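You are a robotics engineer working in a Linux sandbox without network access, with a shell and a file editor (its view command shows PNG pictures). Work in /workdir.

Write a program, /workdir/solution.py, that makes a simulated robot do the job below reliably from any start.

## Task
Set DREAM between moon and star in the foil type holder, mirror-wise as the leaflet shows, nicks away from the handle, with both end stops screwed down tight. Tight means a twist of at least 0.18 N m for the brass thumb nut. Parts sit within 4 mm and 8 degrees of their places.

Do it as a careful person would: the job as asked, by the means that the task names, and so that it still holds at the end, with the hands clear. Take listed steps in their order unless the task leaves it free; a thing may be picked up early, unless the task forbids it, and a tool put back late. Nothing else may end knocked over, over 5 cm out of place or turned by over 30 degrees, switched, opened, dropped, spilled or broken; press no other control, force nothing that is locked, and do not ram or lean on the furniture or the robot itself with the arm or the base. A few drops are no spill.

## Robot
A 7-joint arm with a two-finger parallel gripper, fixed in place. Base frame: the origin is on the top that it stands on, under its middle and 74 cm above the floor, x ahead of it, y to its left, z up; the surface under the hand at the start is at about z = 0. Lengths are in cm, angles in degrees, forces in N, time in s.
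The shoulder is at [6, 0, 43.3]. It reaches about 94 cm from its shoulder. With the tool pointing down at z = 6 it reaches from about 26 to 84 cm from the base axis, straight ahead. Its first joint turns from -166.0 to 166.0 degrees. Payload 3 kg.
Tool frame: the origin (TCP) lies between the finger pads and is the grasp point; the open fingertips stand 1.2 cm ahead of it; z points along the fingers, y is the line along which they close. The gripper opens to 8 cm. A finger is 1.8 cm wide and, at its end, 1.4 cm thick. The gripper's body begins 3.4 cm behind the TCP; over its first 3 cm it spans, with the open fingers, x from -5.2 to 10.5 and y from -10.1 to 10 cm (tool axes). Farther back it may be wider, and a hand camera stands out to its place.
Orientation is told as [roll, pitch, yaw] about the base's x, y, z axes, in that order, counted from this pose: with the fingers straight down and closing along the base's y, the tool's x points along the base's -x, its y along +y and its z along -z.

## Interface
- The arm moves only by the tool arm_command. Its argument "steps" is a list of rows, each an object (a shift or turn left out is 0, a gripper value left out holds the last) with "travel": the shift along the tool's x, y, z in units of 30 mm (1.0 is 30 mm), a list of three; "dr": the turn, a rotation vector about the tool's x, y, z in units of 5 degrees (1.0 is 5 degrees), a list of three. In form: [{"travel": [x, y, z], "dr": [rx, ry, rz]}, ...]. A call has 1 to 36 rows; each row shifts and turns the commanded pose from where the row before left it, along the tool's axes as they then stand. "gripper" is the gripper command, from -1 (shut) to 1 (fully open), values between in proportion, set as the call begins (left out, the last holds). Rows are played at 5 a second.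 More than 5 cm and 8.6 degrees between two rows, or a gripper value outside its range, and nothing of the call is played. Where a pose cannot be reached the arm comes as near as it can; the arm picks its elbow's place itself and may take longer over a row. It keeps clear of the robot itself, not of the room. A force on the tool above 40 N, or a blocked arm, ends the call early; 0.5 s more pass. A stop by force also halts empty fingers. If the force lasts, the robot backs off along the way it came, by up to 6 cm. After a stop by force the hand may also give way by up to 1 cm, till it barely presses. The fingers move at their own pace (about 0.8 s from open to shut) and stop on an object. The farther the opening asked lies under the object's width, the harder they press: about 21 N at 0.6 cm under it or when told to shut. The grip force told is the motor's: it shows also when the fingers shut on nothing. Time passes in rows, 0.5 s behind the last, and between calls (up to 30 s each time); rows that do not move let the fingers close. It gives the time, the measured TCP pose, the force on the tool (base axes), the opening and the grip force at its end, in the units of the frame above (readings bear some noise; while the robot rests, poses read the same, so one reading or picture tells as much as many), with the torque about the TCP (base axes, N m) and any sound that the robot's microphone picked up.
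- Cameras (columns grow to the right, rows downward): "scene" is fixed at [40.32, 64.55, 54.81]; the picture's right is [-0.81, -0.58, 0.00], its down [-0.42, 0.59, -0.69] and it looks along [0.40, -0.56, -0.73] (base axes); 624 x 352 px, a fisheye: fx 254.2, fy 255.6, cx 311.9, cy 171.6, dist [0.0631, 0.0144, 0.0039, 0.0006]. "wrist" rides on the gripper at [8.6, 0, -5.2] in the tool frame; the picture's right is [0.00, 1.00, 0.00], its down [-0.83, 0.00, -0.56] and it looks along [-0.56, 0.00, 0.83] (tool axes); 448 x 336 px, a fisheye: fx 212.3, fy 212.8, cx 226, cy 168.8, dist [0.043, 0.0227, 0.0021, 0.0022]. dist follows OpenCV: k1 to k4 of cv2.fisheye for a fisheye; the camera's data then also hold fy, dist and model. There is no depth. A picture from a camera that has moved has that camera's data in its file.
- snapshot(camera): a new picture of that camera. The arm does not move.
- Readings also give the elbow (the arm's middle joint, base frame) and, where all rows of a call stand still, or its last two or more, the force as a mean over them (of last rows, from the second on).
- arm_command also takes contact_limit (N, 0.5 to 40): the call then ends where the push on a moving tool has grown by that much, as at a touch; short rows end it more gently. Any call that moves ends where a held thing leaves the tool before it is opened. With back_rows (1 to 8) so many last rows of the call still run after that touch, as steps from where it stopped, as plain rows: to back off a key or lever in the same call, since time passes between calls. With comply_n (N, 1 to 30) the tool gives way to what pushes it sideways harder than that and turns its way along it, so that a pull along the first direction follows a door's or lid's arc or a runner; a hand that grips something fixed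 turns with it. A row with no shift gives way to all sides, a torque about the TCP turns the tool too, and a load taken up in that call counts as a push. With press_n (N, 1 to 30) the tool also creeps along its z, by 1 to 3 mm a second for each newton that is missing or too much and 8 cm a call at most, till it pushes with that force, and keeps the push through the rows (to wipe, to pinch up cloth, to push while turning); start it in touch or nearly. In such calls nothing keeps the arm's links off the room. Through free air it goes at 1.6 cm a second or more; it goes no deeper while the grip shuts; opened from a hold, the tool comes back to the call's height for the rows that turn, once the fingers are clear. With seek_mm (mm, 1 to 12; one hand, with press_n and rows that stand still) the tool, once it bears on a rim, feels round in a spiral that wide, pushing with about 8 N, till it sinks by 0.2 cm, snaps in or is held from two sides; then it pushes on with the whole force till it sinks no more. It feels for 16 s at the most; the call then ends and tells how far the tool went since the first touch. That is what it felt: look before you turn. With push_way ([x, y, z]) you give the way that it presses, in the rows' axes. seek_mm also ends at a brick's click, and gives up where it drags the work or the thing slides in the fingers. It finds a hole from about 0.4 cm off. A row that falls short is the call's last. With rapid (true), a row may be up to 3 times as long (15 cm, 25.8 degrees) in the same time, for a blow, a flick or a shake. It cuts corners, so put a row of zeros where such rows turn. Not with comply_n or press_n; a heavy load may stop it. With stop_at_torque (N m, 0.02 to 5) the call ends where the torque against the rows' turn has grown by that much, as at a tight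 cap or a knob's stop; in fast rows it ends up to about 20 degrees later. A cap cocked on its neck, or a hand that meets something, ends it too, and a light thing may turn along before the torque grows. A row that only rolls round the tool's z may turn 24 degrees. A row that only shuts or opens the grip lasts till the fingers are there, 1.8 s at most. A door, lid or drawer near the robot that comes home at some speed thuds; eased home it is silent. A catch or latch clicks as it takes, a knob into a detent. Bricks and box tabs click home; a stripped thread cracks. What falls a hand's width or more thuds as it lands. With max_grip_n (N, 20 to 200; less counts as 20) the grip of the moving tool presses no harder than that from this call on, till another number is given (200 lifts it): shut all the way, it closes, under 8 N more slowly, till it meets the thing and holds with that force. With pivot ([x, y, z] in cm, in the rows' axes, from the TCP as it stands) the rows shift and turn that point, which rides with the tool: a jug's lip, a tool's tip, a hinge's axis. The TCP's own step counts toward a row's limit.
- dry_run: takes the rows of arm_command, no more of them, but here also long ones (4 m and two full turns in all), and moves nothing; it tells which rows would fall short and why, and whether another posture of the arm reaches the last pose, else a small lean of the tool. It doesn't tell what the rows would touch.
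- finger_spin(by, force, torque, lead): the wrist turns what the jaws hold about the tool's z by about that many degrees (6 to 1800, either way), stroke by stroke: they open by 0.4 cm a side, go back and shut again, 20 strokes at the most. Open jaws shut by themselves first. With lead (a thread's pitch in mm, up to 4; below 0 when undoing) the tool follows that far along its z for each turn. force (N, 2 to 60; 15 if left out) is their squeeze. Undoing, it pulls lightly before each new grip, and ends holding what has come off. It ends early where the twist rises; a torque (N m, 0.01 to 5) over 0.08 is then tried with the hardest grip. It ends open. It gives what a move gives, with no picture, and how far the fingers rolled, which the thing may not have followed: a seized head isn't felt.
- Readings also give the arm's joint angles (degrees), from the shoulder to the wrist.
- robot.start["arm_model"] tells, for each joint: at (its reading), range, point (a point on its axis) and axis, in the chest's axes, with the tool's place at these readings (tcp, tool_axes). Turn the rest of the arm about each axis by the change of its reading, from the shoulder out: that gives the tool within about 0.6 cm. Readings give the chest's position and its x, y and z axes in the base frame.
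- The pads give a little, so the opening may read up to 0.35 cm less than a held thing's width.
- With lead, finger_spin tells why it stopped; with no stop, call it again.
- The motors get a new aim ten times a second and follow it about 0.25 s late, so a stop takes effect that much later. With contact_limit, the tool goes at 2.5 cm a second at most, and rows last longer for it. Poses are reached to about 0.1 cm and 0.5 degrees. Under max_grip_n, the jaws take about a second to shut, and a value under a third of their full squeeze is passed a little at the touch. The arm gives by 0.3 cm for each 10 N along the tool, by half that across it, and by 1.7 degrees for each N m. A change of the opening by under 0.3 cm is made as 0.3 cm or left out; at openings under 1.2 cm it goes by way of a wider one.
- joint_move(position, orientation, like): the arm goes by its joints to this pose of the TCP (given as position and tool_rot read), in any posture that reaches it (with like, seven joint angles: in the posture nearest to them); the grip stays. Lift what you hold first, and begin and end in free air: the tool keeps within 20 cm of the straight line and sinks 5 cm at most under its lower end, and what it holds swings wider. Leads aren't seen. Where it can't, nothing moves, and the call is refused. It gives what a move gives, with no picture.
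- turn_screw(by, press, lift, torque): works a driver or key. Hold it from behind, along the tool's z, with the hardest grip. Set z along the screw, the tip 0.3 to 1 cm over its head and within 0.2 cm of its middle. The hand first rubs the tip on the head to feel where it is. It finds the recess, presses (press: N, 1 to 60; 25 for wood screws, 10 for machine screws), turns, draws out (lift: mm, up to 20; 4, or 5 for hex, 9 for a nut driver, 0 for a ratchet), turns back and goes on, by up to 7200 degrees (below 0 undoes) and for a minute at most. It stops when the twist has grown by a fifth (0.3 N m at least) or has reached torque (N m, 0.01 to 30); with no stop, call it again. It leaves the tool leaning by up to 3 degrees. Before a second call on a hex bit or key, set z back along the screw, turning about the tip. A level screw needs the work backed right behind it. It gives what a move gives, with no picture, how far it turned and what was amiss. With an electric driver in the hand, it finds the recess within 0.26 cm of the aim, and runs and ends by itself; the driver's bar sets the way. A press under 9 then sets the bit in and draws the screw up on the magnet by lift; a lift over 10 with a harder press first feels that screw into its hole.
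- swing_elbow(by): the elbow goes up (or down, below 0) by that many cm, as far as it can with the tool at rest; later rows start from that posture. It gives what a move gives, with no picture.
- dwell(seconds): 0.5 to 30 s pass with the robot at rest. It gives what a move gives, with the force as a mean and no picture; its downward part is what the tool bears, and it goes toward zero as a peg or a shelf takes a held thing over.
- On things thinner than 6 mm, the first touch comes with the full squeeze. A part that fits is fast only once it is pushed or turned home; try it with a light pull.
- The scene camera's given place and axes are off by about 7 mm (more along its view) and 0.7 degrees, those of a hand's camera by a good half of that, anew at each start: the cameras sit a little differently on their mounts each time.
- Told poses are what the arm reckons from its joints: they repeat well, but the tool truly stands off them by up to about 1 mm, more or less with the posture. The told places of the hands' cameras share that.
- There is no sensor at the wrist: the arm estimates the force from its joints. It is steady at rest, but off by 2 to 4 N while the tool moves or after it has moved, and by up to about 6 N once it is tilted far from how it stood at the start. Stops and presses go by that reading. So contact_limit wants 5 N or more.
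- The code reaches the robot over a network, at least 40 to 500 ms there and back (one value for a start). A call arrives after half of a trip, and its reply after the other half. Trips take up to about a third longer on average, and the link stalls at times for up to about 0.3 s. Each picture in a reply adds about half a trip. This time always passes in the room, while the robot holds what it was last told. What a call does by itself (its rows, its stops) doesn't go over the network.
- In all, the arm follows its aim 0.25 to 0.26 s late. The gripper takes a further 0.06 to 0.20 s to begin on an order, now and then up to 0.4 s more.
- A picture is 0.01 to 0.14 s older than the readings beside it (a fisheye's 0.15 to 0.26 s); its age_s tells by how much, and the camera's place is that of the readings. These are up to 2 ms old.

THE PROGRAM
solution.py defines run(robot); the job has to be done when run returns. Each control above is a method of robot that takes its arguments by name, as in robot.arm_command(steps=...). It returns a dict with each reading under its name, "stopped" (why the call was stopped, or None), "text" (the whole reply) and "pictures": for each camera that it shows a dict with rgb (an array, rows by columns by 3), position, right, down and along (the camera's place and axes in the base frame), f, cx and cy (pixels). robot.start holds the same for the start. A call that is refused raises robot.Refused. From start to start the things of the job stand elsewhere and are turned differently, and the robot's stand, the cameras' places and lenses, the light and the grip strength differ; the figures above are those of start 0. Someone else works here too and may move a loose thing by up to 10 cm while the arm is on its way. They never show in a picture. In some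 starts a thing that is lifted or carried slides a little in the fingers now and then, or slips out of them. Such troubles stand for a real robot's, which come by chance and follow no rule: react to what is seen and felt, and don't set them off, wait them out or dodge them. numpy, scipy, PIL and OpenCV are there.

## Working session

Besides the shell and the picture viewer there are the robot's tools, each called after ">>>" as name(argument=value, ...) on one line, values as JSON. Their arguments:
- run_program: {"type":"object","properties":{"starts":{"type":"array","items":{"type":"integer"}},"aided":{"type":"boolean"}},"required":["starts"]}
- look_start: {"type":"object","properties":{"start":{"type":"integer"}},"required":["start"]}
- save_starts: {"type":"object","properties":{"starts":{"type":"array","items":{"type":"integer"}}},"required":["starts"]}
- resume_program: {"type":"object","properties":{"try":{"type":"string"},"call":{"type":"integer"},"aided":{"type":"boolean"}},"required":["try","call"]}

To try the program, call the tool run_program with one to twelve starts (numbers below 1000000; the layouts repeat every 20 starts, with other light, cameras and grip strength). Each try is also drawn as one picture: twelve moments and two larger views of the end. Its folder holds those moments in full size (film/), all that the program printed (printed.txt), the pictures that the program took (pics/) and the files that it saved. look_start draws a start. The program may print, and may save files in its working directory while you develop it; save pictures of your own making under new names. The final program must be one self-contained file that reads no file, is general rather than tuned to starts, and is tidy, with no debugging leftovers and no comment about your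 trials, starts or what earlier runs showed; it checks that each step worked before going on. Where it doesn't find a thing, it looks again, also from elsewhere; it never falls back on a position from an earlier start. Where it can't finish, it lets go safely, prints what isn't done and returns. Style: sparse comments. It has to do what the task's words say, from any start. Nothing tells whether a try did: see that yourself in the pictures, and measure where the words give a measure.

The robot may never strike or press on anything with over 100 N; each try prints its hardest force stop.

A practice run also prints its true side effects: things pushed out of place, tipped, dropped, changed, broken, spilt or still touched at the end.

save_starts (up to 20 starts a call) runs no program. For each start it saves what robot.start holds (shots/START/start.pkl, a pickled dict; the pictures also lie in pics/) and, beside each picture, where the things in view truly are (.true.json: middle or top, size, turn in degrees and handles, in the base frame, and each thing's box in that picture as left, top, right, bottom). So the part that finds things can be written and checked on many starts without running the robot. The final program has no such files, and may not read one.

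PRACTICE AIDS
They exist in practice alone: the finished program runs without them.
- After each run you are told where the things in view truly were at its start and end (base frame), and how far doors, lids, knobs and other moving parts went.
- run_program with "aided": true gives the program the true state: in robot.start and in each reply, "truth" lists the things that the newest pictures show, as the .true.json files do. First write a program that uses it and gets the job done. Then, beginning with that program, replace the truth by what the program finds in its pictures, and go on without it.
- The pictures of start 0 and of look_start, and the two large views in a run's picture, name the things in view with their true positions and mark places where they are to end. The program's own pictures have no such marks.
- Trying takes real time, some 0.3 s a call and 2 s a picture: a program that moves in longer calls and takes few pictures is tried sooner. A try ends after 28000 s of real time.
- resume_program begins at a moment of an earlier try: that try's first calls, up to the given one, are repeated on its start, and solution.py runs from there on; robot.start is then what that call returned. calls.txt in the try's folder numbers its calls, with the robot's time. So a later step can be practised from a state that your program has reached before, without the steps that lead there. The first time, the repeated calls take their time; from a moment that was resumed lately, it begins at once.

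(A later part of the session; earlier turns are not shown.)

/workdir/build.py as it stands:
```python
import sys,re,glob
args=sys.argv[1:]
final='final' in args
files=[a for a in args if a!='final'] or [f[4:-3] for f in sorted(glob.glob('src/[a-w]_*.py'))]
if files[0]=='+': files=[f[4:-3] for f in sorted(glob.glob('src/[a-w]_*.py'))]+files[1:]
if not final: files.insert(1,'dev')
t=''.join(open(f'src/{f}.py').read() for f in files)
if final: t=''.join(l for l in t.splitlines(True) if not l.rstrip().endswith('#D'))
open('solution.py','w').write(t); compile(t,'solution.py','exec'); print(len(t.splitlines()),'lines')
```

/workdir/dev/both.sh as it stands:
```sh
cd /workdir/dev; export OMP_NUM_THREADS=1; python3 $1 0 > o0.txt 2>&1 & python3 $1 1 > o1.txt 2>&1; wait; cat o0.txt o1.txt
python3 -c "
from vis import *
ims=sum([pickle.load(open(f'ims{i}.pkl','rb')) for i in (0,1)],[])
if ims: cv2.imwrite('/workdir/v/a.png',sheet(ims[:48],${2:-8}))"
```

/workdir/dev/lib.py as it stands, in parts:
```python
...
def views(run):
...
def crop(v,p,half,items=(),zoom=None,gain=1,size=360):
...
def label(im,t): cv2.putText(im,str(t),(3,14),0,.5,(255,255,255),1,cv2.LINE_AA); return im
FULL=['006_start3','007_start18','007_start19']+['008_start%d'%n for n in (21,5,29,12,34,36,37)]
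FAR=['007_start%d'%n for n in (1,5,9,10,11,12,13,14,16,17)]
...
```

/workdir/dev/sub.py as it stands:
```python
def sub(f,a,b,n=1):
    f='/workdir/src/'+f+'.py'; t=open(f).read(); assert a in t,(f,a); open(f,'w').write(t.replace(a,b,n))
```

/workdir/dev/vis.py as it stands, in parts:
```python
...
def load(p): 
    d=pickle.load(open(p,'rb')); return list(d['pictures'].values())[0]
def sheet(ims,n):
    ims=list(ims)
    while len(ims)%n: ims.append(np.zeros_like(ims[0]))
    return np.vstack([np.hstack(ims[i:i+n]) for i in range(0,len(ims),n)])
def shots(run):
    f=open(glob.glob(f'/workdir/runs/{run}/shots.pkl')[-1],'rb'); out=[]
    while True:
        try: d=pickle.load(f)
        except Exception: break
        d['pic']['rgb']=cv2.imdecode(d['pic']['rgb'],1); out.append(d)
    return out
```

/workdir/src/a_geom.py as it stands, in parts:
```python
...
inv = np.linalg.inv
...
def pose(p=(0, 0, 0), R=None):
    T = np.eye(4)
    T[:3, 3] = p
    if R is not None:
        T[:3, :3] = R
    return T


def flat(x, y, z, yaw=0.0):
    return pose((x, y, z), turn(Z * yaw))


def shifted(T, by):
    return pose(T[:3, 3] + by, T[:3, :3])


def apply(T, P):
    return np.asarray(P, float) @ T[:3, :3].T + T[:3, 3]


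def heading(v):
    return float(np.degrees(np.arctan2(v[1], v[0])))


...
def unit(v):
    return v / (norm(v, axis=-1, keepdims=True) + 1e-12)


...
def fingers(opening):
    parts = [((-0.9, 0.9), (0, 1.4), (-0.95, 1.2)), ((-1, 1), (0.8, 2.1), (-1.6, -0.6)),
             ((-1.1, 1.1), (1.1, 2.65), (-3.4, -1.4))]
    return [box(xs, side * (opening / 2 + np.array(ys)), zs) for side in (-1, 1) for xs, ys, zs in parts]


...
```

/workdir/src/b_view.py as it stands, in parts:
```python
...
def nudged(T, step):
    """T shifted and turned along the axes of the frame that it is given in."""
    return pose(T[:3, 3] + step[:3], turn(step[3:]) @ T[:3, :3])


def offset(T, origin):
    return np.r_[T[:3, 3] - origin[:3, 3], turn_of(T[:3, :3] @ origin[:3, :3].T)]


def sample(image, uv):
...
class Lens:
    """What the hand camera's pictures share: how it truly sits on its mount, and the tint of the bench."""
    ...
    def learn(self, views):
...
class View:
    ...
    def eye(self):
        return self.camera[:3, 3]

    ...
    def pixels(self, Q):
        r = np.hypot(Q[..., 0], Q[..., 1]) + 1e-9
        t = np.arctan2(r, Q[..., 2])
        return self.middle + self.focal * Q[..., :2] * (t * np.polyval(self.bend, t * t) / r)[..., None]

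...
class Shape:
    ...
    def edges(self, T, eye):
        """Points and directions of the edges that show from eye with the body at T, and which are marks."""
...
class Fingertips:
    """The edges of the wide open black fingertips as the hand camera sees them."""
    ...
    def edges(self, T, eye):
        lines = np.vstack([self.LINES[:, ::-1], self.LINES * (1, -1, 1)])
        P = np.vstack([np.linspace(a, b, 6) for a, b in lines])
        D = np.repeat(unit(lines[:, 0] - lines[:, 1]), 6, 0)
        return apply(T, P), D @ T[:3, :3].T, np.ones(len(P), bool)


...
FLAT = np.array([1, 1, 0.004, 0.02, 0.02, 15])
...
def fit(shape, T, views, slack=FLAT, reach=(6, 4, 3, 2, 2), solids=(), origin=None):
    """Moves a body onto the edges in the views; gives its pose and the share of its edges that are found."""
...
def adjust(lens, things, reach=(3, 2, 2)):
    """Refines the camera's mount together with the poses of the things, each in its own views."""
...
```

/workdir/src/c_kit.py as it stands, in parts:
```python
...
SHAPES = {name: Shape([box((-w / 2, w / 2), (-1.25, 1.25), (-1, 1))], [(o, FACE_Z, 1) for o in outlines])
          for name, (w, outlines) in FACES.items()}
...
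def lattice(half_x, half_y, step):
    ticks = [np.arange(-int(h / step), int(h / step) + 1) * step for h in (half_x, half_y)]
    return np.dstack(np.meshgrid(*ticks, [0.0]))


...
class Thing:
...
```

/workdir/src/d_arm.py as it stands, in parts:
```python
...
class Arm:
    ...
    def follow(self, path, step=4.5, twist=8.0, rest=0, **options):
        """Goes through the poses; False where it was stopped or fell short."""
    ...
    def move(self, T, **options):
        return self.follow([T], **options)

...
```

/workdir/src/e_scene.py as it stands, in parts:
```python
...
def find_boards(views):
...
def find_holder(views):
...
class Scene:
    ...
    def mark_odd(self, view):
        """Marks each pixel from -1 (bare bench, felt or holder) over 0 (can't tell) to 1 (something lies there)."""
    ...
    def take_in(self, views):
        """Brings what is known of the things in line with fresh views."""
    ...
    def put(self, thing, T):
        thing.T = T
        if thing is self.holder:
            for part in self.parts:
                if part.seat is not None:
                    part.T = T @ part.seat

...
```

```bash
cd /workdir && dev/lg 013_start100 64 70 xxx;  dev/lg 013_start100 82 85 xxx; dev/lg 013_start100 98 101 xxx; grep -h -A7 ' drag' runs/013_start10[34]/log.txt | grep 'w 4.9\|w 5.0' | cut -c1-170; echo; W=260 dev/lg 013_start107 0 88 '  mv \|  thing\|?' | awk 'NR%9==1' | head -12; head -c 600 runs/013_start107/calls.txt; python3 - <<'E'
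import pickle,sys
sys.path.insert(0,'/workdir/dev')
from vis import shots
for s in shots('013_start107')[:40:2]: print(s['call'],s['position'],s['tool_rot'],s['joint angles'])
import glob
print(pickle.load(open(glob.glob('/workdir/shots/*/start.pkl')[0],'rb'))['arm_model'])
E
```

```text
64|30   mv 1 [35.26,26.12,7.28] [-0.01,0.0,0.02] [0.1, 0.1, 0.1] F [-0.1,0.9,0.7] w 6.21
65|30   mv 1 [35.26,26.12,2.78] [-0.01,0.04,0.09] [0.1, 0.1, 0.1] F [-0.4,1.0,0.2] w 6.21 {'contact_limit': 9}
66|30   mv 1 [35.26,26.12,2.78] [0.01,-0.03,0.09] [-0.1, 0.0, 0.0] F [0.65,-1.33,0.98] w 4.81 {'gripper': -1.0}
67|30   mv 10 [38.25,29.14,2.71] [-2.24,-2.28,-0.03] [-0.1, 0.4, 0.7] F [-1.2,0.1,0.0] w 4.81 stopped in row 6: the force on the tool passed its limit at 41 N (the  ASTRA
68|30   mv 1 [36.01,26.86,2.68] [0.0,0.01,0.0] [0.0, 0.4, 0.7] F [-0.43,0.11,-0.43] w 6.21 {'gripper': 0.55}
69|30   mv 4 [36.01,26.86,8.18] [-0.02,-0.02,0.0] [0.0, 0.4, 0.6] F [-0.6,1.8,0.6] w 6.21
82|32   mv 1 [35.76,26.87,2.72] [-0.01,-0.03,-0.02] [-0.1, 0.1, 0.6] F [-0.31,0.98,1.12] w 4.81 {'gripper': -1.0}
83|32   mv 10 [38.73,28.38,2.71] [-2.8,-1.46,-0.02] [0.0, 0.3, 0.8] F [-4.4,0.4,4.3] w 4.81 stopped in row 4: the force on the tool passed its limit at 40 N (the  ASTRAY
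84|32   mv 1 [35.93,26.92,2.69] [0.0,0.0,-0.01] [0.1, 0.2, 0.8] F [-0.49,1.46,-0.38] w 6.21 {'gripper': 0.55}
85|32   mv 4 [35.93,26.92,8.19] [-0.11,0.03,-0.04] [0.1, 0.2, 0.8] F [-0.5,0.4,1.1] w 6.21
98|35   mv 1 [35.9,26.96,2.72] [-0.03,-0.05,-0.06] [0.0, 0.0, 0.7] F [0.02,1.7,1.07] w 4.81 {'gripper': -1.0}
99|35   mv 10 [38.84,28.49,2.73] [-0.43,-0.2,-0.28] [-0.2, 0.2, 1.4] F [-9.6,-6.9,-0.4] w 4.81
100|35   mv 1 [38.84,28.49,2.73] [-0.42,-0.21,-0.28] [-0.1, 0.1, 1.4] F [0.0,-0.37,-0.26] w 6.21 {'gripper': 0.55}
101|35   mv 4 [38.84,28.49,8.23] [-0.07,-0.06,-0.02] [-0.1, 0.1, 0.9] F [-0.2,0.6,-0.2] w 6.21

35|11   id [80.27,16.24,1.2] K 0.89 0.89 False <[79.2,15.45,1.0] yaw 150.4> [16, 48, 50]
41|40   id [71.7,33.43,2.4] moon 1.36 1.27 True <[71.36,33.34,2.29] yaw -179.3 up [0.05,0.09,0.99]> [17, 46, 50]
47|64   id [65.47,40.99,2.4] stop 0.95 0.86 False <[64.77,40.52,2.45] yaw -135.8 up [-0.7,0.72,0.0]> [20, 22, 25]
57|94   id [69.06,26.02,2.4] nut 1.00 0.98 False <[68.07,25.23,2.2] yaw -1.6> [12, 13, 13]
70|121   id [69.06,26.02,2.4] nut 1.00 0.98 False <[68.07,25.23,2.2] yaw -1.6> [12, 13, 13]
82|144   id [4.62,24.15,2.4] nut 1.20 1.19 False <[4.71,24.39,2.2] yaw 2.5> [21, 40, 40]
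1 0.8 s arm_command
2 2.0 s arm_command
3 2.1 s dry_run
4 5.3 s arm_command
5 5.4 s snapshot
6 5.6 s dry_run
7 7.8 s arm_command
8 7.9 s snapshot
9 8.1 s dry_run
10 10.3 s arm_command
11 10.4 s snapshot
12 10.6 s dry_run
13 12.8 s arm_command
14 12.9 s snapshot
15 13.1 s dry_run
16 16.5 s arm_command
17 16.6 s snapshot
18 16.8 s dry_run
19 19.4 s arm_command
20 19.5 s snapshot
21 19.7 s dry_run
22 22.7 s arm_command
23 22.8 s snapshot
24 23.0 s dry_run
25 26.0 s arm_command
26 26.1 s snapshot
27 26.3 s dry_run
28 28.7 s arm_command
29 28.9 s snapshot
30 29.0 s dry_run
31 31.2 s arm_command
32 5 [39.9, 0.05, 37.94] [0.0, -0.1, 0.0] [14.5, -35.4, -14.7, 159.4, -10.3, 55.5, 8.3]
11 [22.92, 29.43, 38.0] [-0.1, -0.2, 60.0] [53.4, -34.7, 6.9, 159.5, 4.6, 54.9, -3.5]
17 [-6.72, 31.52, 37.97] [0.0, -0.2, 136.9] [129.4, -35.8, -17.8, 159.2, -12.4, 55.7, -15.1]
23 [20.27, 53.13, 34.99] [-0.2, 18.0, 74.8] [108.6, 19.0, -36.8, 107.5, 10.4, 75.6, -7.6]
29 [55.86, 23.23, 34.96] [0.1, 18.1, 25.1] [75.1, 26.0, -56.5, 106.9, 19.7, 78.0, -14.7]
35 [74.9, 20.74, 7.37] [0.1, 50.1, 140.1] [62.4, 77.1, -48.5, 91.2, -11.3, 16.9, -80.4]
41 [68.6, 25.89, 9.32] [0.0, -15.1, 19.7] [51.5, 55.7, -27.9, 99.7, 56.0, 21.9, -33.4]
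47 [69.48, 26.04, 9.26] [-0.2, -14.9, -179.9] [24.6, 60.3, -4.9, 73.3, 11.3, 60.9, -165.2]
53 [68.83, 26.51, 9.27] [-0.1, -14.9, -60.1] [68.1, 72.1, -51.6, 89.0, 50.3, 46.4, 63.8]
60 [65.8, 37.17, 9.37] [-0.1, -14.8, -140.0] [31.8, 64.7, 0.8, 64.2, -2.8, 65.7, -186.3]
67 [64.93, 41.17, 9.35] [0.2, -15.1, -19.8] [75.1, 71.8, -47.3, 84.6, 51.4, 39.2, 34.6]
73 [65.0, 40.73, 9.33] [-0.2, -15.0, 40.2] [61.2, 60.5, -28.9, 89.7, 54.4, 27.9, -38.8]
79 [59.47, 44.7, 9.34] [0.1, -14.9, -139.7] [44.6, 63.5, -7.0, 67.1, 6.9, 64.7, -183.4]
85 [13.19, 43.01, 8.58] [0.0, 50.1, 40.3] [99.8, 50.1, -29.5, 110.1, 44.6, 82.2, -0.5]
100 [0.49, 45.89, 8.01] [0.0, -15.0, -99.6] [89.7, 34.1, 5.7, 130.2, 1.0, 30.4, -166.5]
113 [80.22, 15.82, 8.07] [-0.2, -15.1, 80.2] [25.8, 69.5, -24.4, 66.2, 49.9, 50.2, -96.5]
119 [74.51, 12.61, 8.1] [-0.2, -15.3, 140.4] [23.5, 64.4, -22.2, 72.2, 37.0, 61.4, -151.3]
125 [41.18, 26.49, 10.89] [-0.2, 18.0, -179.7] [61.4, 31.3, -10.7, 148.7, 38.9, -13.7, -166.4]
132 [6.53, 38.91, 7.16] [-0.3, 0.0, 176.1] [91.5, 30.3, 0.9, 151.3, 14.3, -1.9, -98.1]
139 [8.31, 38.7, 20.61] [0.2, 18.0, -179.6] [163.5, 8.2, -72.4, 156.9, -26.7, 23.3, -64.3]
{'at': [33.12, 7.76, -0.12, 135.37, -0.07, 36.78, 32.95], 'range': [[-164.0, 164.0], [-99.0, 99.0], [-164.0, 164.0], [6.0, 174.0], [-164.0, 164.0], [-33.0, 179.0], [-209.0, 119.0]], 'point': [[6.0, 0.0, 0.0], [6.0, 0.0, 0.0], [9.57, 2.33, 31.31], [16.43, 6.78, 30.2], [41.29, 22.92, 4.43], [41.29, 22.92, 4.43], [48.69, 27.72, -6.25]], 'axis': [[0.0, 0.0, 1.0], [-0.5464, 0.8375, 0.0], [0.113, 0.0737, 0.9909], [-0.5446, 0.8387, -0.0003], [0.5034, 0.3266, -0.8], [-0.5455, 0.8381, -0.0011], [0.002, 0.0, -1.0]], 'slides': [False, False, False, False, False, False, False], 'tcp': [48.71, 27.72, -16.25], 'tool_axes': [[-1.0, -0.0018, -0.002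], [-0.0018, 1.0, 0.0], [0.002, 0.0, -1.0]]}
```

```bash
cd /workdir && grep '?\|mount' runs/013_start107/log.txt | cut -c1-150; cd dev; cat > t9.py <<'E'
from lib import *
V,tr,lens=views('013_start107')
sc=Scene(); sc.lens=lens; sc.take_in(V[:10]); print(offset(lens.fix,np.eye(4)),lens.wood)
for t in sc.things: print(t.kind,t.place,end='; ')
ims=[]
for v in (V[1],V[12],V[14]):
    sc.mark_odd(v); ims.append(v.rgb[...,::-1].copy())
for v in (V[1],V[12],V[14]): ims.append(cv2.cvtColor(np.uint8(v.odd*127+128),cv2.COLOR_GRAY2BGR))
cv2.imwrite('../v/a.png',np.vstack([np.hstack(ims[:3]),np.hstack(ims[3:])]))
E
python3 t9.py
```

```text
32|2 board? 0.62 0.44 <[75.02,33.4,0.0] yaw 98.4 up [-0.0,-0.0,1.0]>
32|2 board? 0.59 0.41 <[12.28,31.26,0.0] yaw 85.2 up [0.0,-0.0,1.0]>
32|2 board? 0.08 0.05 <[-16.62,8.64,-0.0] yaw 27.1 up [-0.0,-0.0,1.0]>
32|4 holder? 0.61 0.39 <[42.92,26.08,0.0] yaw 0.0 up [-0.0,0.0,1.0]>
32|6 leaflet? 0.63 0.10 <[41.76,60.89,0.0] yaw 1.0 up [-0.0,0.0,1.0]>
128|184 mount [0.38,0.34,1.53,-0.37,0.24,-0.47] 345.90
[ 0.42  0.39  1.44 -0.33  0.17 -0.5 ] [0.39 0.06 5.04]
board [75.34 33.9   0.  ]; board [12.09 32.09  0.  ]; holder [43.37 26.61 -0.  ]; leaflet [41.76 60.89  0.  ]; black [ 7.95 38.78  2.4 ]; brass [ 8.75 30.95  2.4 ]; brass [ 0.5  45.75  1.2 ]; brass [69.06 26.02  2.4 ]; brass [71.7  33.43  2.4 ]; brass [18.97 23.37  2.4 ]; brass [ 4.62 24.15  2.4 ]; brass [80.27 16.24  1.2 ]; brass [76.26 27.1   2.4 ]; brass [11.79 23.81  2.4 ]; brass [15.81 30.37  2.4 ]; brass [78.55 34.38  2.4 ]; black [65.47 40.99  2.4 ]; brass [78.78 47.38  1.2 ]; brass [80.95 34.92  2.4 ]; 
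```

View /workdir/v/a.png

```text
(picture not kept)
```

```bash
cd /workdir/dev; cat > t9.py <<'E'
from lib import *
V,tr,lens=views('013_start107')
lens.learn(V[:10])
th=[Thing('holder',flat(43,26.12,0),V[:10]),Thing('board',flat(74,33.4,0,8),V[:10]),Thing('board',flat(12.4,30.9,0,-5),V[:10])]
for t in th: t.slack=FLAT*.1
adjust(lens,th,(12,9,7,5,4,3,2)); print(offset(lens.fix,np.eye(4)),[fit(t.shape,t.T,t.views,reach=(2,))[1] for t in th], V[0].focal,V[0].middle,V[0].bend)
for t in th: t.slack=FLAT; t.views=V[:24]
adjust(lens,th,(4,3,2,2)); print(offset(lens.fix,np.eye(4)),[(t.place,fit(t.shape,t.T,t.views,reach=(2,))[1]) for t in th])
v=V[1]
ims=[crop(v,apply(v.tool,[0,s*4.5,0]),30,[(Fingertips(),v.tool)],gain=1.3,size=300) for s in (-1,1)]+[crop(v,t.place,70,[(t.shape,t.T)],size=300) for t in th[:2]]
cv2.imwrite('../v/a.png',sheet(ims,4))
E
python3 t9.py
```

```text
[ 0.   -0.34  2.16 -0.1  -0.07  0.03] [0.798295492000297, 0.9376114592498563, 0.9539820229641973] [212.3 212.8] [225.5 168.3] [0.   0.   0.02 0.04 1.  ]
[ 0.02 -0.32  2.22 -0.13 -0.13 -0.  ] [(array([43.16, 26.15,  0.01]), 0.7514657021200913), (array([74.07, 33.42, -0.  ]), 0.8327395364560318), (array([12.66, 30.94, -0.  ]), 0.9274059551386374)]
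```

View /workdir/v/a.png

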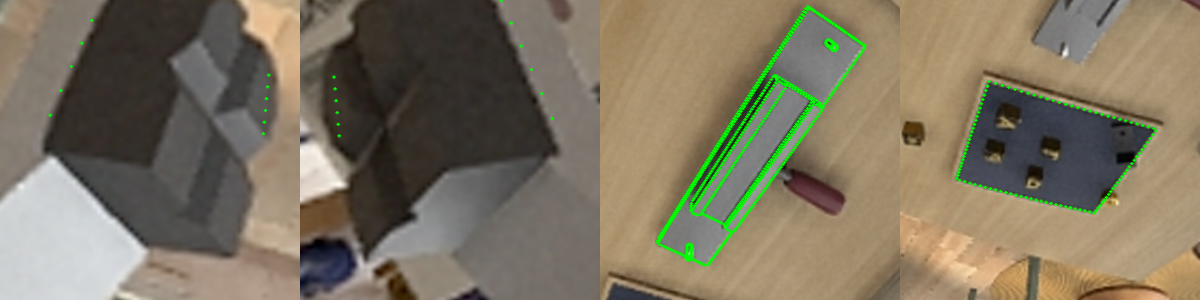

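```bash
cd /workdir/dev; python3 - <<'E'
from sub import sub
sub('b_view','''        self.fingers.tone, self.fingers.robot = np.median([v.tone for v in views], 0), []
''','''        self.fingers.tone, self.fingers.robot = np.median([v.tone for v in views], 0), []
        self.fix = pose(self.find_fingers(self.fingers))

    @staticmethod
    def find_fingers(view):
        """The shift of the camera that brings the fingertips onto their dark outline in the view."""
        P, D, _ = Fingertips().edges(inv(view.told) @ view.tool, None)
        across = unit(view.pixels(P + 0.01 * D) - view.pixels(P))[:, ::-1] * (2.5, -2.5)
        light = cv2.GaussianBlur(view.tone.mean(-1), (0, 0), 1.2)
        shifts = (lattice(1.3, 1.3, 0.08)[:, :, None] + np.arange(-3.6, 3.6, 0.15)[:, None] * Z).reshape(-1, 1, 3)
        uv = view.pixels(P - shifts)
        rise = sample(light, uv + across) - sample(light, uv - across)
        return shifts[np.minimum(rise, 0.8).mean(1).argmax(), 0]
''')
sub('b_view','MOUNT_PLAY = np.array([0.3, 0.3, 0.4, 0.5, 0.5, 0.5])','MOUNT_PLAY = np.array([0.4, 0.4, 1.2, 0.5, 0.5, 0.5])')
sub('e_scene','''            self.lens.learn(views)
''','''            self.lens.learn(views)
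            adjust(self.lens, [*find_boards(views), *find_holder(views)], (9, 7, 5, 4))
''')
sub('e_scene','(9, 7, 5, 4, 3, 2))','(5, 4, 3, 2))')
sub('g_job','''        before = view.tool @ inv(self.grasp.T)
        T, found = max''','''        before, view = view.tool @ inv(self.grasp.T), copy.copy(view)
        view.load = []
        T, found = max''')
sub('g_job','''                arm.follow(path[1:], step=0.6, twist=2)
                self.scene.put(holder, arm.T @ inv(hold))
''','''                arm.move(shifted(arm.aim, Z * 0.9), step=0.3, rest=3)
                arm.follow([shifted(T, Z * 0.9) for T in path[1:]], step=0.4, twist=2, rest=3)
                arm.move(shifted(arm.aim, Z * (path[0][2, 3] - arm.aim[2, 3])), step=0.2)
                H = arm.T @ inv(hold)
                self.scene.put(holder, flat(*H[:2, 3], 0, heading(H[:3, 0])))
''')
E
cat > t10.py <<'E'
from lib import *
rng=np.random.default_rng(int(sys.argv[1])); pickle.dump([],open(f'ims{sys.argv[1]}.pkl','wb'))
for r in (['013_start107','013_start100','013_start103','013_start104','009_start2']+FULL+FAR[:5])[int(sys.argv[1])::2]:
    o=[]
    for k in range(2):
        V,tr,lens=views(r); V=[v for v in V if v.tag in ('far',None)][:10]
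        E=nudged(np.eye(4),k*rng.choice([-1,1],6)*[.5,.5,1.8,.7,.7,.7]*np.where(np.arange(6)==2,.3 if '107' in r else 1,1))
        for v in V: v.told=v.told@E
        sc=Scene(); sc.lens=lens; lens.learn(V); f0=lens.fix[:3,3]; lens.wood=None; sc.take_in(V)
        o.append((offset(E@lens.fix,np.eye(4)),f0,len(sc.things)))
    print(r[4:],o[0][1],o[0][0],'d %.2f %.2f'%(np.abs(o[1][0]-o[0][0])[:3].max(),np.abs(o[1][0]-o[0][0])[3:].max()),o[0][2],o[1][2],flush=True)
E
bash both.sh t10.py
```

```text
start107 [ 0.   -0.32  2.1 ] [ 0.   -0.34  2.17 -0.1  -0.1   0.04] d 0.00 0.01 19 19
start103 [ 0.32  0.   -0.15] [ 0.26 -0.03 -0.09  0.12  0.07 -0.17] d 0.00 0.02 18 18
start2 [-0.4  0.  -0.6] [-0.33 -0.06 -0.59 -0.15 -0.31 -0.1 ] d 0.01 0.02 18 18
start18 [ 0.48 -0.24 -0.  ] [ 0.39 -0.25  0.06  0.24  0.38 -0.23] d 0.00 0.01 20 20
start21 [-0.24 -0.08 -0.15] [-0.25 -0.14 -0.2  -0.38 -0.16 -0.33] d 0.00 0.01 18 18
start29 [ 0.08  0.   -0.3 ] [ 0.17  0.04 -0.41  0.3  -0.21  0.09] d 0.00 0.01 18 18
start34 [-0.4  -0.08  0.3 ] [-0.35 -0.16  0.14 -0.31 -0.1   0.01] d 0.00 0.01 18 18
start37 [-0.08  0.   -0.  ] [-0.07 -0.06  0.01 -0.28  0.15  0.3 ] d 0.00 0.01 19 19
start5 [-0.08  0.16  0.15] [ 0.08  0.15  0.26 -0.04 -0.69  0.46] d 0.00 0.01 13 13
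start10 [-0.16  0.32  0.15] [-0.1   0.26  0.1  -0.3  -0.19 -0.27] d 0.00 0.02 17 17
start100 [-0.16  0.    0.15] [-0.09 -0.06  0.21 -0.27 -0.23  0.15] d 0.00 0.01 18 19
start104 [-0.64 -0.4  -0.75] [-0.5  -0.39 -0.74  0.05 -0.35  0.32] d 0.00 0.01 18 18
start3 [ 0.16  0.24 -0.  ] [0.16 0.23 0.11 0.15 0.09 0.29] d 0.00 0.01 18 18
start19 [ 0.32 -0.24 -0.6 ] [ 0.29 -0.25 -0.55  0.18  0.25  0.11] d 0.00 0.02 18 18
start5 [-0.08  0.16  0.15] [ 0.07  0.15  0.26 -0.05 -0.7   0.45] d 0.01 0.03 13 13
start12 [ 0.16  0.   -0.6 ] [ 0.18 -0.1  -0.66 -0.39  0.11  0.17] d 0.00 0.01 18 18
start36 [ 0.    0.32 -0.15] [ 0.06  0.18 -0.12 -0.47 -0.13 -0.24] d 0.00 0.01 18 18
start1 [-0.08  0.16 -0.15] [-0.03  0.16 -0.1   0.27 -0.04  0.25] d 0.00 0.02 18 18
start9 [ 0.16  0.32 -0.15] [ 0.22  0.27 -0.29 -0.03 -0.09 -0.02] d 0.00 0.01 18 18
start11 [ 0.16  0.   -0.6 ] [ 0.25 -0.11 -0.79 -0.29 -0.33  0.19] d 0.01 0.02 18 18
```

```bash
cd /workdir
python3 build.py
```

```text
1922 lines
```

>>> run_program(starts=[100,103,104,107])

```text
start 100: the program ran to its end; ended at 844 s after 601 calls; force stops 1, the hardest at 65 N; side effects: none; picture: runs/014_start100/film.png
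truly, at the start (base frame, cm): foil type holder middle [33.0, 30.0, 1.7], turned 0.0 degrees; star ornament middle [70.0, 16.2, 1.2], turned -69.0 degrees; brass letter m middle [-0.4, 31.6, 2.4], turned -180.0 degrees; brass letter a middle [57.2, 27.2, 2.4], turned -11.0 degrees; brass letter e middle [6.6, 31.2, 2.4], turned 3.0 degrees; brass letter r middle [-4.2, 25.1, 2.4], turned -9.0 degrees; brass letter d middle [66.7, 32.6, 2.4], turned -170.0 degrees; moon ornament middle [2.8, 24.7, 2.4], turned 84.0 degrees; black end stop middle [-2.7, 42.2, 2.5], turned 45.0 degrees; black end stop middle [60.7, 41.5, 2.5], turned -5.0 degrees; brass thumb nut middle [8.1, 42.7, 2.2], turned 110.0 degrees; brass thumb nut middle [77.5, 27.4, 1.3], turned 82.0 degrees; foil type leaflet middle [33.0, 60.0, 13.3], turned 0.0 degrees; brass letter k middle [9.8, 24.3, 2.4], turned -3.0 degrees; first type board middle [3.2, 32.2, 0.6], turned -3.0 degrees; brass letter l middle [61.2, 33.6, 2.4], turned 178.0 degrees
truly, at the end (base frame, cm): foil type holder middle [36.2, 33.0, 1.7], turned 0.0 degrees; star ornament middle [70.0, 16.2, 1.2], turned -69.0 degrees; brass letter m middle [-0.4, 31.6, 2.4], turned -180.0 degrees; brass letter a middle [57.2, 27.2, 2.4], turned -11.0 degrees; brass letter e middle [6.6, 31.2, 2.4], turned 3.0 degrees; brass letter r middle [-4.2, 25.1, 2.4], turned -9.0 degrees; brass letter d middle [66.7, 32.6, 2.4], turned -170.0 degrees; moon ornament middle [2.8, 24.7, 2.4], turned 84.0 degrees; black end stop middle [25.1, 29.0, 2.3], turned 180.0 degrees; black end stop middle [47.2, 29.2, 2.3], turned -1.0 degrees; brass thumb nut middle [23.4, 29.1, 2.7], turned 120.0 degrees; brass thumb nut middle [42.2, 13.8, 1.3],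 turned -90.0 degrees; brass letter p middle [64.1, 26.6, 2.4], turned -8.0 degrees; brass letter l middle [61.2, 33.6, 2.4], turned 178.0 degrees; second type board middle [64.8, 34.1, 0.6], turned -5.0 degrees; brass letter k middle [9.8, 24.3, 2.4], turned -3.0 degrees
Not done: nut, star, M, A, E, moon, D, R (it did not work).

start 103: the program ran to its end; ended at 1018 s after 420 calls; force stops 1, the hardest at 50 N; side effects: none; picture: runs/014_start103/film.png
truly, at the start (base frame, cm): foil type holder middle [28.0, 30.0, 1.7], turned 0.0 degrees; star ornament middle [44.6, 24.2, 1.2], turned 143.0 degrees; brass letter m middle [-7.6, 30.1, 2.4], turned 177.0 degrees; brass letter a middle [51.4, 23.7, 2.4], turned -6.0 degrees; brass letter e middle [-0.7, 29.4, 2.4], turned 0.0 degrees; brass letter r middle [-11.8, 23.8, 2.4], turned -12.0 degrees; brass letter d middle [61.8, 30.5, 2.4], turned -84.0 degrees; moon ornament middle [-4.8, 23.1, 2.4], turned 81.0 degrees; black end stop middle [-8.1, 38.0, 2.5], turned -6.0 degrees; black end stop middle [50.1, 40.0, 2.5], turned 127.0 degrees; brass thumb nut middle [-12.2, 48.0, 1.0], turned -141.0 degrees; brass thumb nut middle [49.3, 28.4, 2.2], turned 82.0 degrees
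truly, at the end (base frame, cm): foil type holder middle [30.6, 35.8, 1.7], turned -9.0 degrees; star ornament middle [44.6, 24.2, 1.2], turned 143.0 degrees; brass letter m middle [-7.6, 30.1, 2.4], turned 177.0 degrees; brass letter a middle [51.4, 23.7, 2.4], turned -6.0 degrees; brass letter e middle [-0.7, 29.4, 2.4], turned 0.0 degrees; brass letter r middle [-11.8, 23.8, 2.4], turned -12.0 degrees; brass letter d middle [61.8, 30.5, 2.4], turned -84.0 degrees; moon ornament middle [-4.8, 23.1, 2.4], turned 81.0 degrees; black end stop middle [19.0, 33.7, 2.3], turned 171.0 degrees; black end stop middle [40.8, 30.1, 2.3], turned -9.0 degrees; brass thumb nut middle [17.2, 34.0, 4.7], turned 49.0 degrees; brass thumb nut middle [17.4, 34.0, 2.7], turned 88.0 degrees; brass letter k middle [2.2, 22.4, 2.4], turned -6.0 degrees; first type board middle [-4.1, 30.6, 0.6], turned -6.0 degrees; foil type leaflet middle [32.1, 58.2, 13.3], turned 3.0 degrees; brass letter l middle [54.8, 30.4, 2.4], turned -177.0 degrees
Not done: nut, nut, star, M, A, E, moon, D, R (the nut does not get tight).

start 104: the program ran to its end; ended at 839 s after 395 calls; force stops 1, the hardest at 40 N; side effects: none; picture: runs/014_start104/film.png
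truly, at the start (base frame, cm): foil type holder middle [18.0, 30.0, 1.7], turned 0.0 degrees; star ornament middle [38.2, 19.6, 1.2], turned 178.0 degrees; brass letter a middle [43.7, 27.5, 2.4], turned 115.0 degrees; brass letter e middle [-7.8, 33.0, 2.4], turned 59.0 degrees; brass letter d middle [54.4, 34.1, 2.4], turned -105.0 degrees; black end stop middle [44.2, 40.0, 2.5], turned 0.0 degrees; brass thumb nut middle [45.2, 47.3, 1.0], turned 9.0 degrees; brass letter p middle [49.0, 25.5, 2.4], turned -3.0 degrees; brass letter l middle [45.5, 32.2, 2.4], turned -177.0 degrees; second type board middle [49.0, 33.0, 0.6], turned 0.0 degrees
truly, at the end (base frame, cm): foil type holder middle [17.8, 38.8, 1.7], turned 1.0 degrees; star ornament middle [38.2, 19.6, 1.2], turned 178.0 degrees; brass letter m middle [-15.8, 30.4, 2.4], turned -172.0 degrees; brass letter a middle [43.7, 27.5, 2.4], turned 115.0 degrees; brass letter e middle [-7.8, 33.0, 2.4], turned 59.0 degrees; brass letter r middle [-18.7, 23.4, 2.4], turned -1.0 degrees; brass letter d middle [54.4, 34.1, 2.4], turned -105.0 degrees; moon ornament middle [-11.7, 24.1, 2.4], turned 92.0 degrees; black end stop middle [6.9, 34.7, 2.3], turned -179.0 degrees; black end stop middle [28.9, 35.2, 2.3], turned 0.0 degrees; brass thumb nut middle [5.1, 34.6, 3.3], turned 5.0 degrees; brass thumb nut middle [5.0, 34.5, 5.3], turned 134.0 degrees; brass letter k middle [-4.8, 24.7, 2.4], turned 5.0 degrees; first type board middle [-12.4, 31.5, 0.6], turned 5.0 degrees; foil type leaflet middle [13.8, 58.9, 13.3], turned 2.0 degrees; brass letter l middle [45.5, 32.2, 2.4], turned -177.0 degrees
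Not done: nut, nut, star, M, A, E, moon, D, R (the nut does not get tight).

start 107: the program ran to its end; ended at 533 s after 382 calls; force stops 0; side effects: none; picture: runs/014_start107/film.png
truly, at the start (base frame, cm): foil type holder middle [43.0, 30.0, 1.7], turned 0.0 degrees; star ornament middle [79.6, 15.5, 1.2], turned -154.0 degrees; brass letter m middle [8.9, 30.4, 2.4], turned 178.0 degrees; brass letter a middle [68.2, 25.0, 2.4], turned 2.0 degrees; brass letter e middle [15.9, 29.8, 2.4], turned 1.0 degrees; brass letter r middle [4.9, 24.0, 2.4], turned -11.0 degrees; brass letter d middle [77.6, 33.1, 2.4], turned -76.0 degrees; moon ornament middle [11.8, 23.4, 2.4], turned 82.0 degrees; black end stop middle [8.2, 38.3, 2.5], turned -5.0 degrees; black end stop middle [65.4, 40.2, 2.5], turned -141.0 degrees; brass thumb nut middle [1.0, 45.1, 1.0], turned -147.0 degrees; brass thumb nut middle [76.6, 44.8, 2.2], turned 150.0 degrees; brass letter l middle [70.7, 32.1, 2.4], turned -169.0 degrees; brass letter p middle [75.1, 26.0, 2.4], turned 5.0 degrees; second type board middle [74.0, 33.4, 0.6], turned 8.0 degrees; foil type leaflet middle [41.9, 60.1, 13.3], turned 1.0 degrees
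truly, at the end (base frame, cm): foil type holder middle [43.0, 30.0, 1.7], turned 0.0 degrees; star ornament middle [79.6, 15.5, 1.2], turned -154.0 degrees; brass letter m middle [8.9, 30.4, 2.4], turned 178.0 degrees; brass letter a middle [68.2, 25.0, 2.4], turned 2.0 degrees; brass letter e middle [15.9, 29.8, 2.4], turned 1.0 degrees; brass letter r middle [4.9, 24.0, 2.4], turned -11.0 degrees; brass letter d middle [77.6, 33.1, 2.4], turned -76.0 degrees; moon ornament middle [11.8, 23.4, 2.4], turned 82.0 degrees; black end stop middle [32.0, 25.9, 2.3], turned 180.0 degrees; black end stop middle [54.1, 26.1, 2.3], turned 0.0 degrees; brass thumb nut middle [43.1, 10.1, 1.3], turned -70.0 degrees; brass thumb nut middle [30.3, 26.0, 3.1], turned 36.0 degrees; brass letter k middle [18.8, 22.9, 2.4], turned -5.0 degrees; brass letter l middle [70.7, 32.1, 2.4], turned -169.0 degrees; brass letter p middle [75.1, 26.0, 2.4], turned 5.0 degrees; second type board middle [74.0, 33.4, 0.6], turned 8.0 degrees
Not done: nut, nut, star, M, A, E, moon, D, R (the nut did not come up).
```

```bash
cd /workdir && for s in 103 107; do echo == $s; dev/lg 014_start$s | sed -n '/on stud/,$p' | grep -v 'holder\|dry' | head -17 | cut -c1-130; done; echo; grep -h -A9 ' drag' runs/014_start10[04]/log.txt | grep 'w 4.[789]' | cut -c1-130; grep -h 'passed its limit' runs/014_start*/log.txt | cut -c1-150
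```

```text
== 103
176|42   on stud [0.04,0.05,1.63,0.04,-0.09,-0.01] -175 85
180|42   nut 0.21 1.57 [-0.0,-0.0,-0.01,-0.06,0.04,-0.0] 0
182|42 TROUBLE the nut came off its stud
184|43 take nut <[-12.2,48.08,1.0] yaw -4.5> close [0.97,0.26,0.0] lean 0 [0.0,0.0,0.85] 3.96
190|43   confirm nut 1.73 [-0.03,-0.13,-0.06,-0.0,-0.0,-2.26]
192|43   grip 2.52 29.70
193|43   hold 0.81 [0.09,-0.02,-0.16,0.64,-0.17,0.03]
201|44   hold 0.80 [-0.01,0.01,-0.02,-0.33,-0.22,0.01]
206|44   on stud [0.1,-0.02,2.01,0.1,-0.08,-0.38] -175 85
210|44   nut 0.33 1.92 [0.0,0.0,-0.17,-0.04,0.11,-0.0] 0
216|44   nut 0.34 1.71 [-0.0,0.0,-0.04,-0.28,-0.13,-0.0] 0
222|44   nut 0.46 1.60 [0.0,-0.0,0.07,0.22,-0.1,-0.0] 0
228|45   nut 0.54 1.95 [-0.0,0.0,-0.15,-0.14,0.14,0.01] 0
234|45   nut 0.42 1.72 [0.0,0.0,-0.05,-0.16,0.04,-0.01] 0
240|45   nut 0.41 1.59 [0.01,-0.0,0.04,-0.19,0.3,-0.0] 0
246|45   nut 0.43 1.46 [-0.0,-0.01,0.04,0.29,-0.09,0.0] 0
252|45   nut 0.42 1.70 [-0.01,-0.0,-0.26,-0.25,-0.05,-0.0] 0
== 107
202|37   on stud [0.07,0.02,1.16,-0.13,-0.23,-0.13] -175 85
206|37   nut 0.40 1.14 [0.0,0.0,0.05,0.16,-0.31,0.01] 0
212|37   nut 0.38 1.08 [-0.0,0.0,0.11,0.2,-0.19,0.0] 0
218|37   nut 0.35 1.55 [-0.0,0.0,-0.02,-0.03,0.1,0.0] 0
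224|37   nut 0.25 1.29 [-0.0,-0.01,-0.09,0.21,-0.04,0.0] 0
226|37 TROUBLE the nut came off its stud
244|43 take nut <[6.52,47.2,1.0] yaw -7.7> close [-1.0,-0.0,0.0] lean 0 [0.0,0.0,0.85] 3.96
250|43   confirm nut 1.67 [-0.04,0.01,-0.06,-0.01,-0.0,-1.67]
252|43   grip 2.46 41.80
253|44   hold 0.73 [0.15,-0.02,-0.12,0.33,-0.29,0.02]
254|44 TROUBLE the nut did not come up
271|49 take nut <[7.72,48.72,1.28] yaw 145.1 up [0.57,0.82,-0.0]> close [-0.0,-0.0,-1.0] lean 0 [0.0,0.45,0.0] 3.40
273|49   confirm nut 1.48 [0.03,0.07,0.01,0.0,-0.0,-2.53]
275|49   grip 1.98 42.10
276|50   hold 0.71 [0.01,-0.01,0.01,-0.23,0.01,0.08]
279|50 set down <[43.13,10.07,1.32] yaw 60.0 up [0.87,-0.5,0.0]>
280|50   hold 0.76 [-0.45,0.01,0.2,0.83,-0.02,-0.47]

77|29   mv 1 [35.28,26.16,2.79] [-0.03,-0.15,-0.13] [-0.1, 0.0, -0.2] F [0.09,0.21,1.43] w 4.81 {'gripper': -1.0}
78|29   mv 6 [35.28,26.16,3.69] [-0.03,-0.1,-0.65] [-0.5, -0.2, 0.0] F [-1.3,0.96,-19.98] w 4.81 ASTRAY
79|29   mv 18 [38.24,29.14,3.61] [-2.79,-2.9,-0.92] [-0.4, 0.2, 0.0] F [2.3,1.4,-13.6] w 4.78 stopped in row 2: the force on the t
80|29   mv 1 [35.45,26.24,2.71] [0.0,0.0,-0.01] [-0.4, 0.1, 0.0] F [2.4,1.7,-14.3] w 4.81
95|31   mv 1 [35.45,26.24,2.74] [-0.09,-0.01,0.38] [-0.2, -0.2, -0.1] F [0.31,0.8,0.22] w 4.81 {'gripper': -1.0}
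96|31   mv 6 [35.45,26.24,3.64] [-0.12,-0.06,-0.19] [-0.5, -0.6, 0.2] F [-0.57,1.04,-19.49] w 4.81
97|31   mv 17 [38.38,29.23,3.61] [-0.06,-0.1,0.43] [-0.4, -0.3, 0.1] F [-0.52,-0.52,-20.19] w 4.78
98|32   mv 5 [38.38,29.23,2.71] [0.01,-0.1,0.58] [-0.2, -0.1, 0.0] F [1.7,-0.2,-14.7] w 4.81
54|24   mv 1 [20.21,26.14,2.74] [0.03,-0.05,0.08] [0.0, 0.1, -0.1] F [0.28,-1.24,0.9] w 4.80 {'gripper': -1.0}
55|24   mv 6 [20.21,26.14,3.64] [-0.02,0.04,-0.5] [-0.3, 0.1, 0.0] F [-1.65,-0.12,-20.48] w 4.80
56|24   mv 28 [20.22,35.13,3.6] [0.04,-0.16,-0.24] [-0.4, 0.1, 0.4] F [-0.34,-7.07,-8.87] w 4.81
57|24   mv 5 [20.22,35.13,2.7] [0.04,-0.21,0.59] [-0.1, 0.1, 0.3] F [-4.5,-12.6,15.3] w 4.81 ASTRAY
79|29   mv 18 [38.24,29.14,3.61] [-2.79,-2.9,-0.92] [-0.4, 0.2, 0.0] F [2.3,1.4,-13.6] w 4.78 stopped in row 2: the force on the tool passed its limit
204|44   mv 2 [17.33,34.13,5.67] [0.04,-0.09,0.15] [0.0, 0.2, -113.8] F [1.7,-2.7,7.3] w 2.52 stopped in row 2: the force on the tool passed its limit
178|34   mv 2 [5.09,34.62,5.15] [0.05,0.02,0.6] [0.4, 0.0, -93.4] F [-0.3,-1.3,3.7] w 2.56 stopped in row 2: the force on the tool passed its limit at
```

```bash
cd /workdir; dev/lg 014_start107 200 217 xxx | grep -v 'gripper\| nut' | cut -c1-150; dev/lg 014_start104 176 178 xxx| cut -c1-150; cd dev; cat >> lib.py <<'E'
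import re
def load(run):
    V,tr,lens=views(run); m=re.search(r'mount (\[.*?\])',open(f'/workdir/runs/{run}/log.txt').read())
    lens.learn(V[:10]); lens.fix=nudged(np.eye(4),np.array(eval(m[1]))); return {v.call:v for v in V}
def show(ims,n=4): cv2.imwrite('/workdir/v/a.png',sheet(ims,n))
E
cat > t9.py <<'E'
from lib import *
b=load('014_start107'); c=load('014_start103')
ims=[label(crop(b[k],(30.2,26.05,3.5),55,[(SHAPES['nut'],pose((30.2,26.05,2.65+h)))],gain=1.5,size=300),k) for k,h in ((206,1.14),(212,1.08),(218,1.55))]
ims+=[crop(c[180],(17.4,34,4),55,[],gain=1.5,size=300)]
show(ims)
E
python3 t9.py
```

```text
200|37   mv 2 [30.28,26.03,5.53] [-0.01,0.03,0.11] [0.2, 0.0, -138.2] F [2.2,-1.1,-2.2] w 2.46
201|37   mv 2 [30.29,26.01,5.44] [-0.01,0.04,0.09] [0.2, 0.0, -138.2] F [2.2,-0.9,-2.7] w 2.46
202|37   mv 12 [30.29,26.01,4.74] [0.06,0.05,0.15] [0.2, 0.0, -138.2] F [1.1,0.9,-2.7] w 2.46 {'contact_limit': 6}
202|37   on stud [0.07,0.02,1.16,-0.13,-0.23,-0.13] -175 85
203|37   mv 35 [30.31,26.05,4.57] [-0.02,0.03,0.25] [0.0, -0.4, -37.9] F [0.2,-0.1,-2.7] w 2.46 {'stop_at_torque': 0.33}
205|37   mv 36 [30.28,26.04,4.57] [0.01,-0.03,0.27] [0.6, 0.1, -138.2] F [0.61,-0.56,-0.84] w 3.46
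207|37   mv 1 [30.28,26.04,4.62] [0.01,-0.03,0.22] [0.6, 0.1, -138.2] F [0.5,-0.5,-0.8] w 3.46
209|37   mv 35 [30.28,26.04,4.45] [-0.02,0.02,0.43] [0.0, -0.3, -38.1] F [-0.2,0.2,-0.9] w 2.42 {'stop_at_torque': 0.2805}
211|37   mv 36 [30.28,26.04,4.45] [-0.03,0.02,0.47] [0.6, -0.1, -138.3] F [1.05,-1.07,-0.9] w 3.52
213|37   mv 1 [30.28,26.04,4.56] [-0.03,0.0,0.46] [0.6, -0.1, -138.3] F [2.5,-0.7,-1.3] w 3.52
215|37   mv 35 [30.28,26.04,4.38] [-0.01,0.02,0.59] [-0.1, -0.4, -38.3] F [1.7,-0.3,-4.0] w 2.47 {'stop_at_torque': 0.2805}
217|37   mv 36 [30.28,26.04,5.05] [-0.02,-0.06,-0.04] [0.1, 0.2, -137.7] F [1.26,-0.45,-2.53] w 3.47
176|34   mv 2 [5.08,34.7,7.49] [0.02,0.02,0.12] [0.2, 0.0, -93.8] F [-0.5,-0.2,-0.6] w 2.53
176|34   holder 0.55 [0.0,-0.04,0.04,0.06,0.02,-0.06] <[17.87,34.65,-0.05] yaw 1.0>
176|34   hold 0.77 [0.05,-0.05,0.01,0.03,-0.49,-0.0]
177|34   mv 2 [5.08,34.67,5.53] [-0.01,0.05,0.48] [0.1, 0.3, -93.8] F [1.4,2.3,14.6] w 2.56
178|34   mv 2 [5.09,34.62,5.15] [0.05,0.02,0.6] [0.4, 0.0, -93.4] F [-0.3,-1.3,3.7] w 2.56 stopped in row 2: the force on the tool passed its limit at
```

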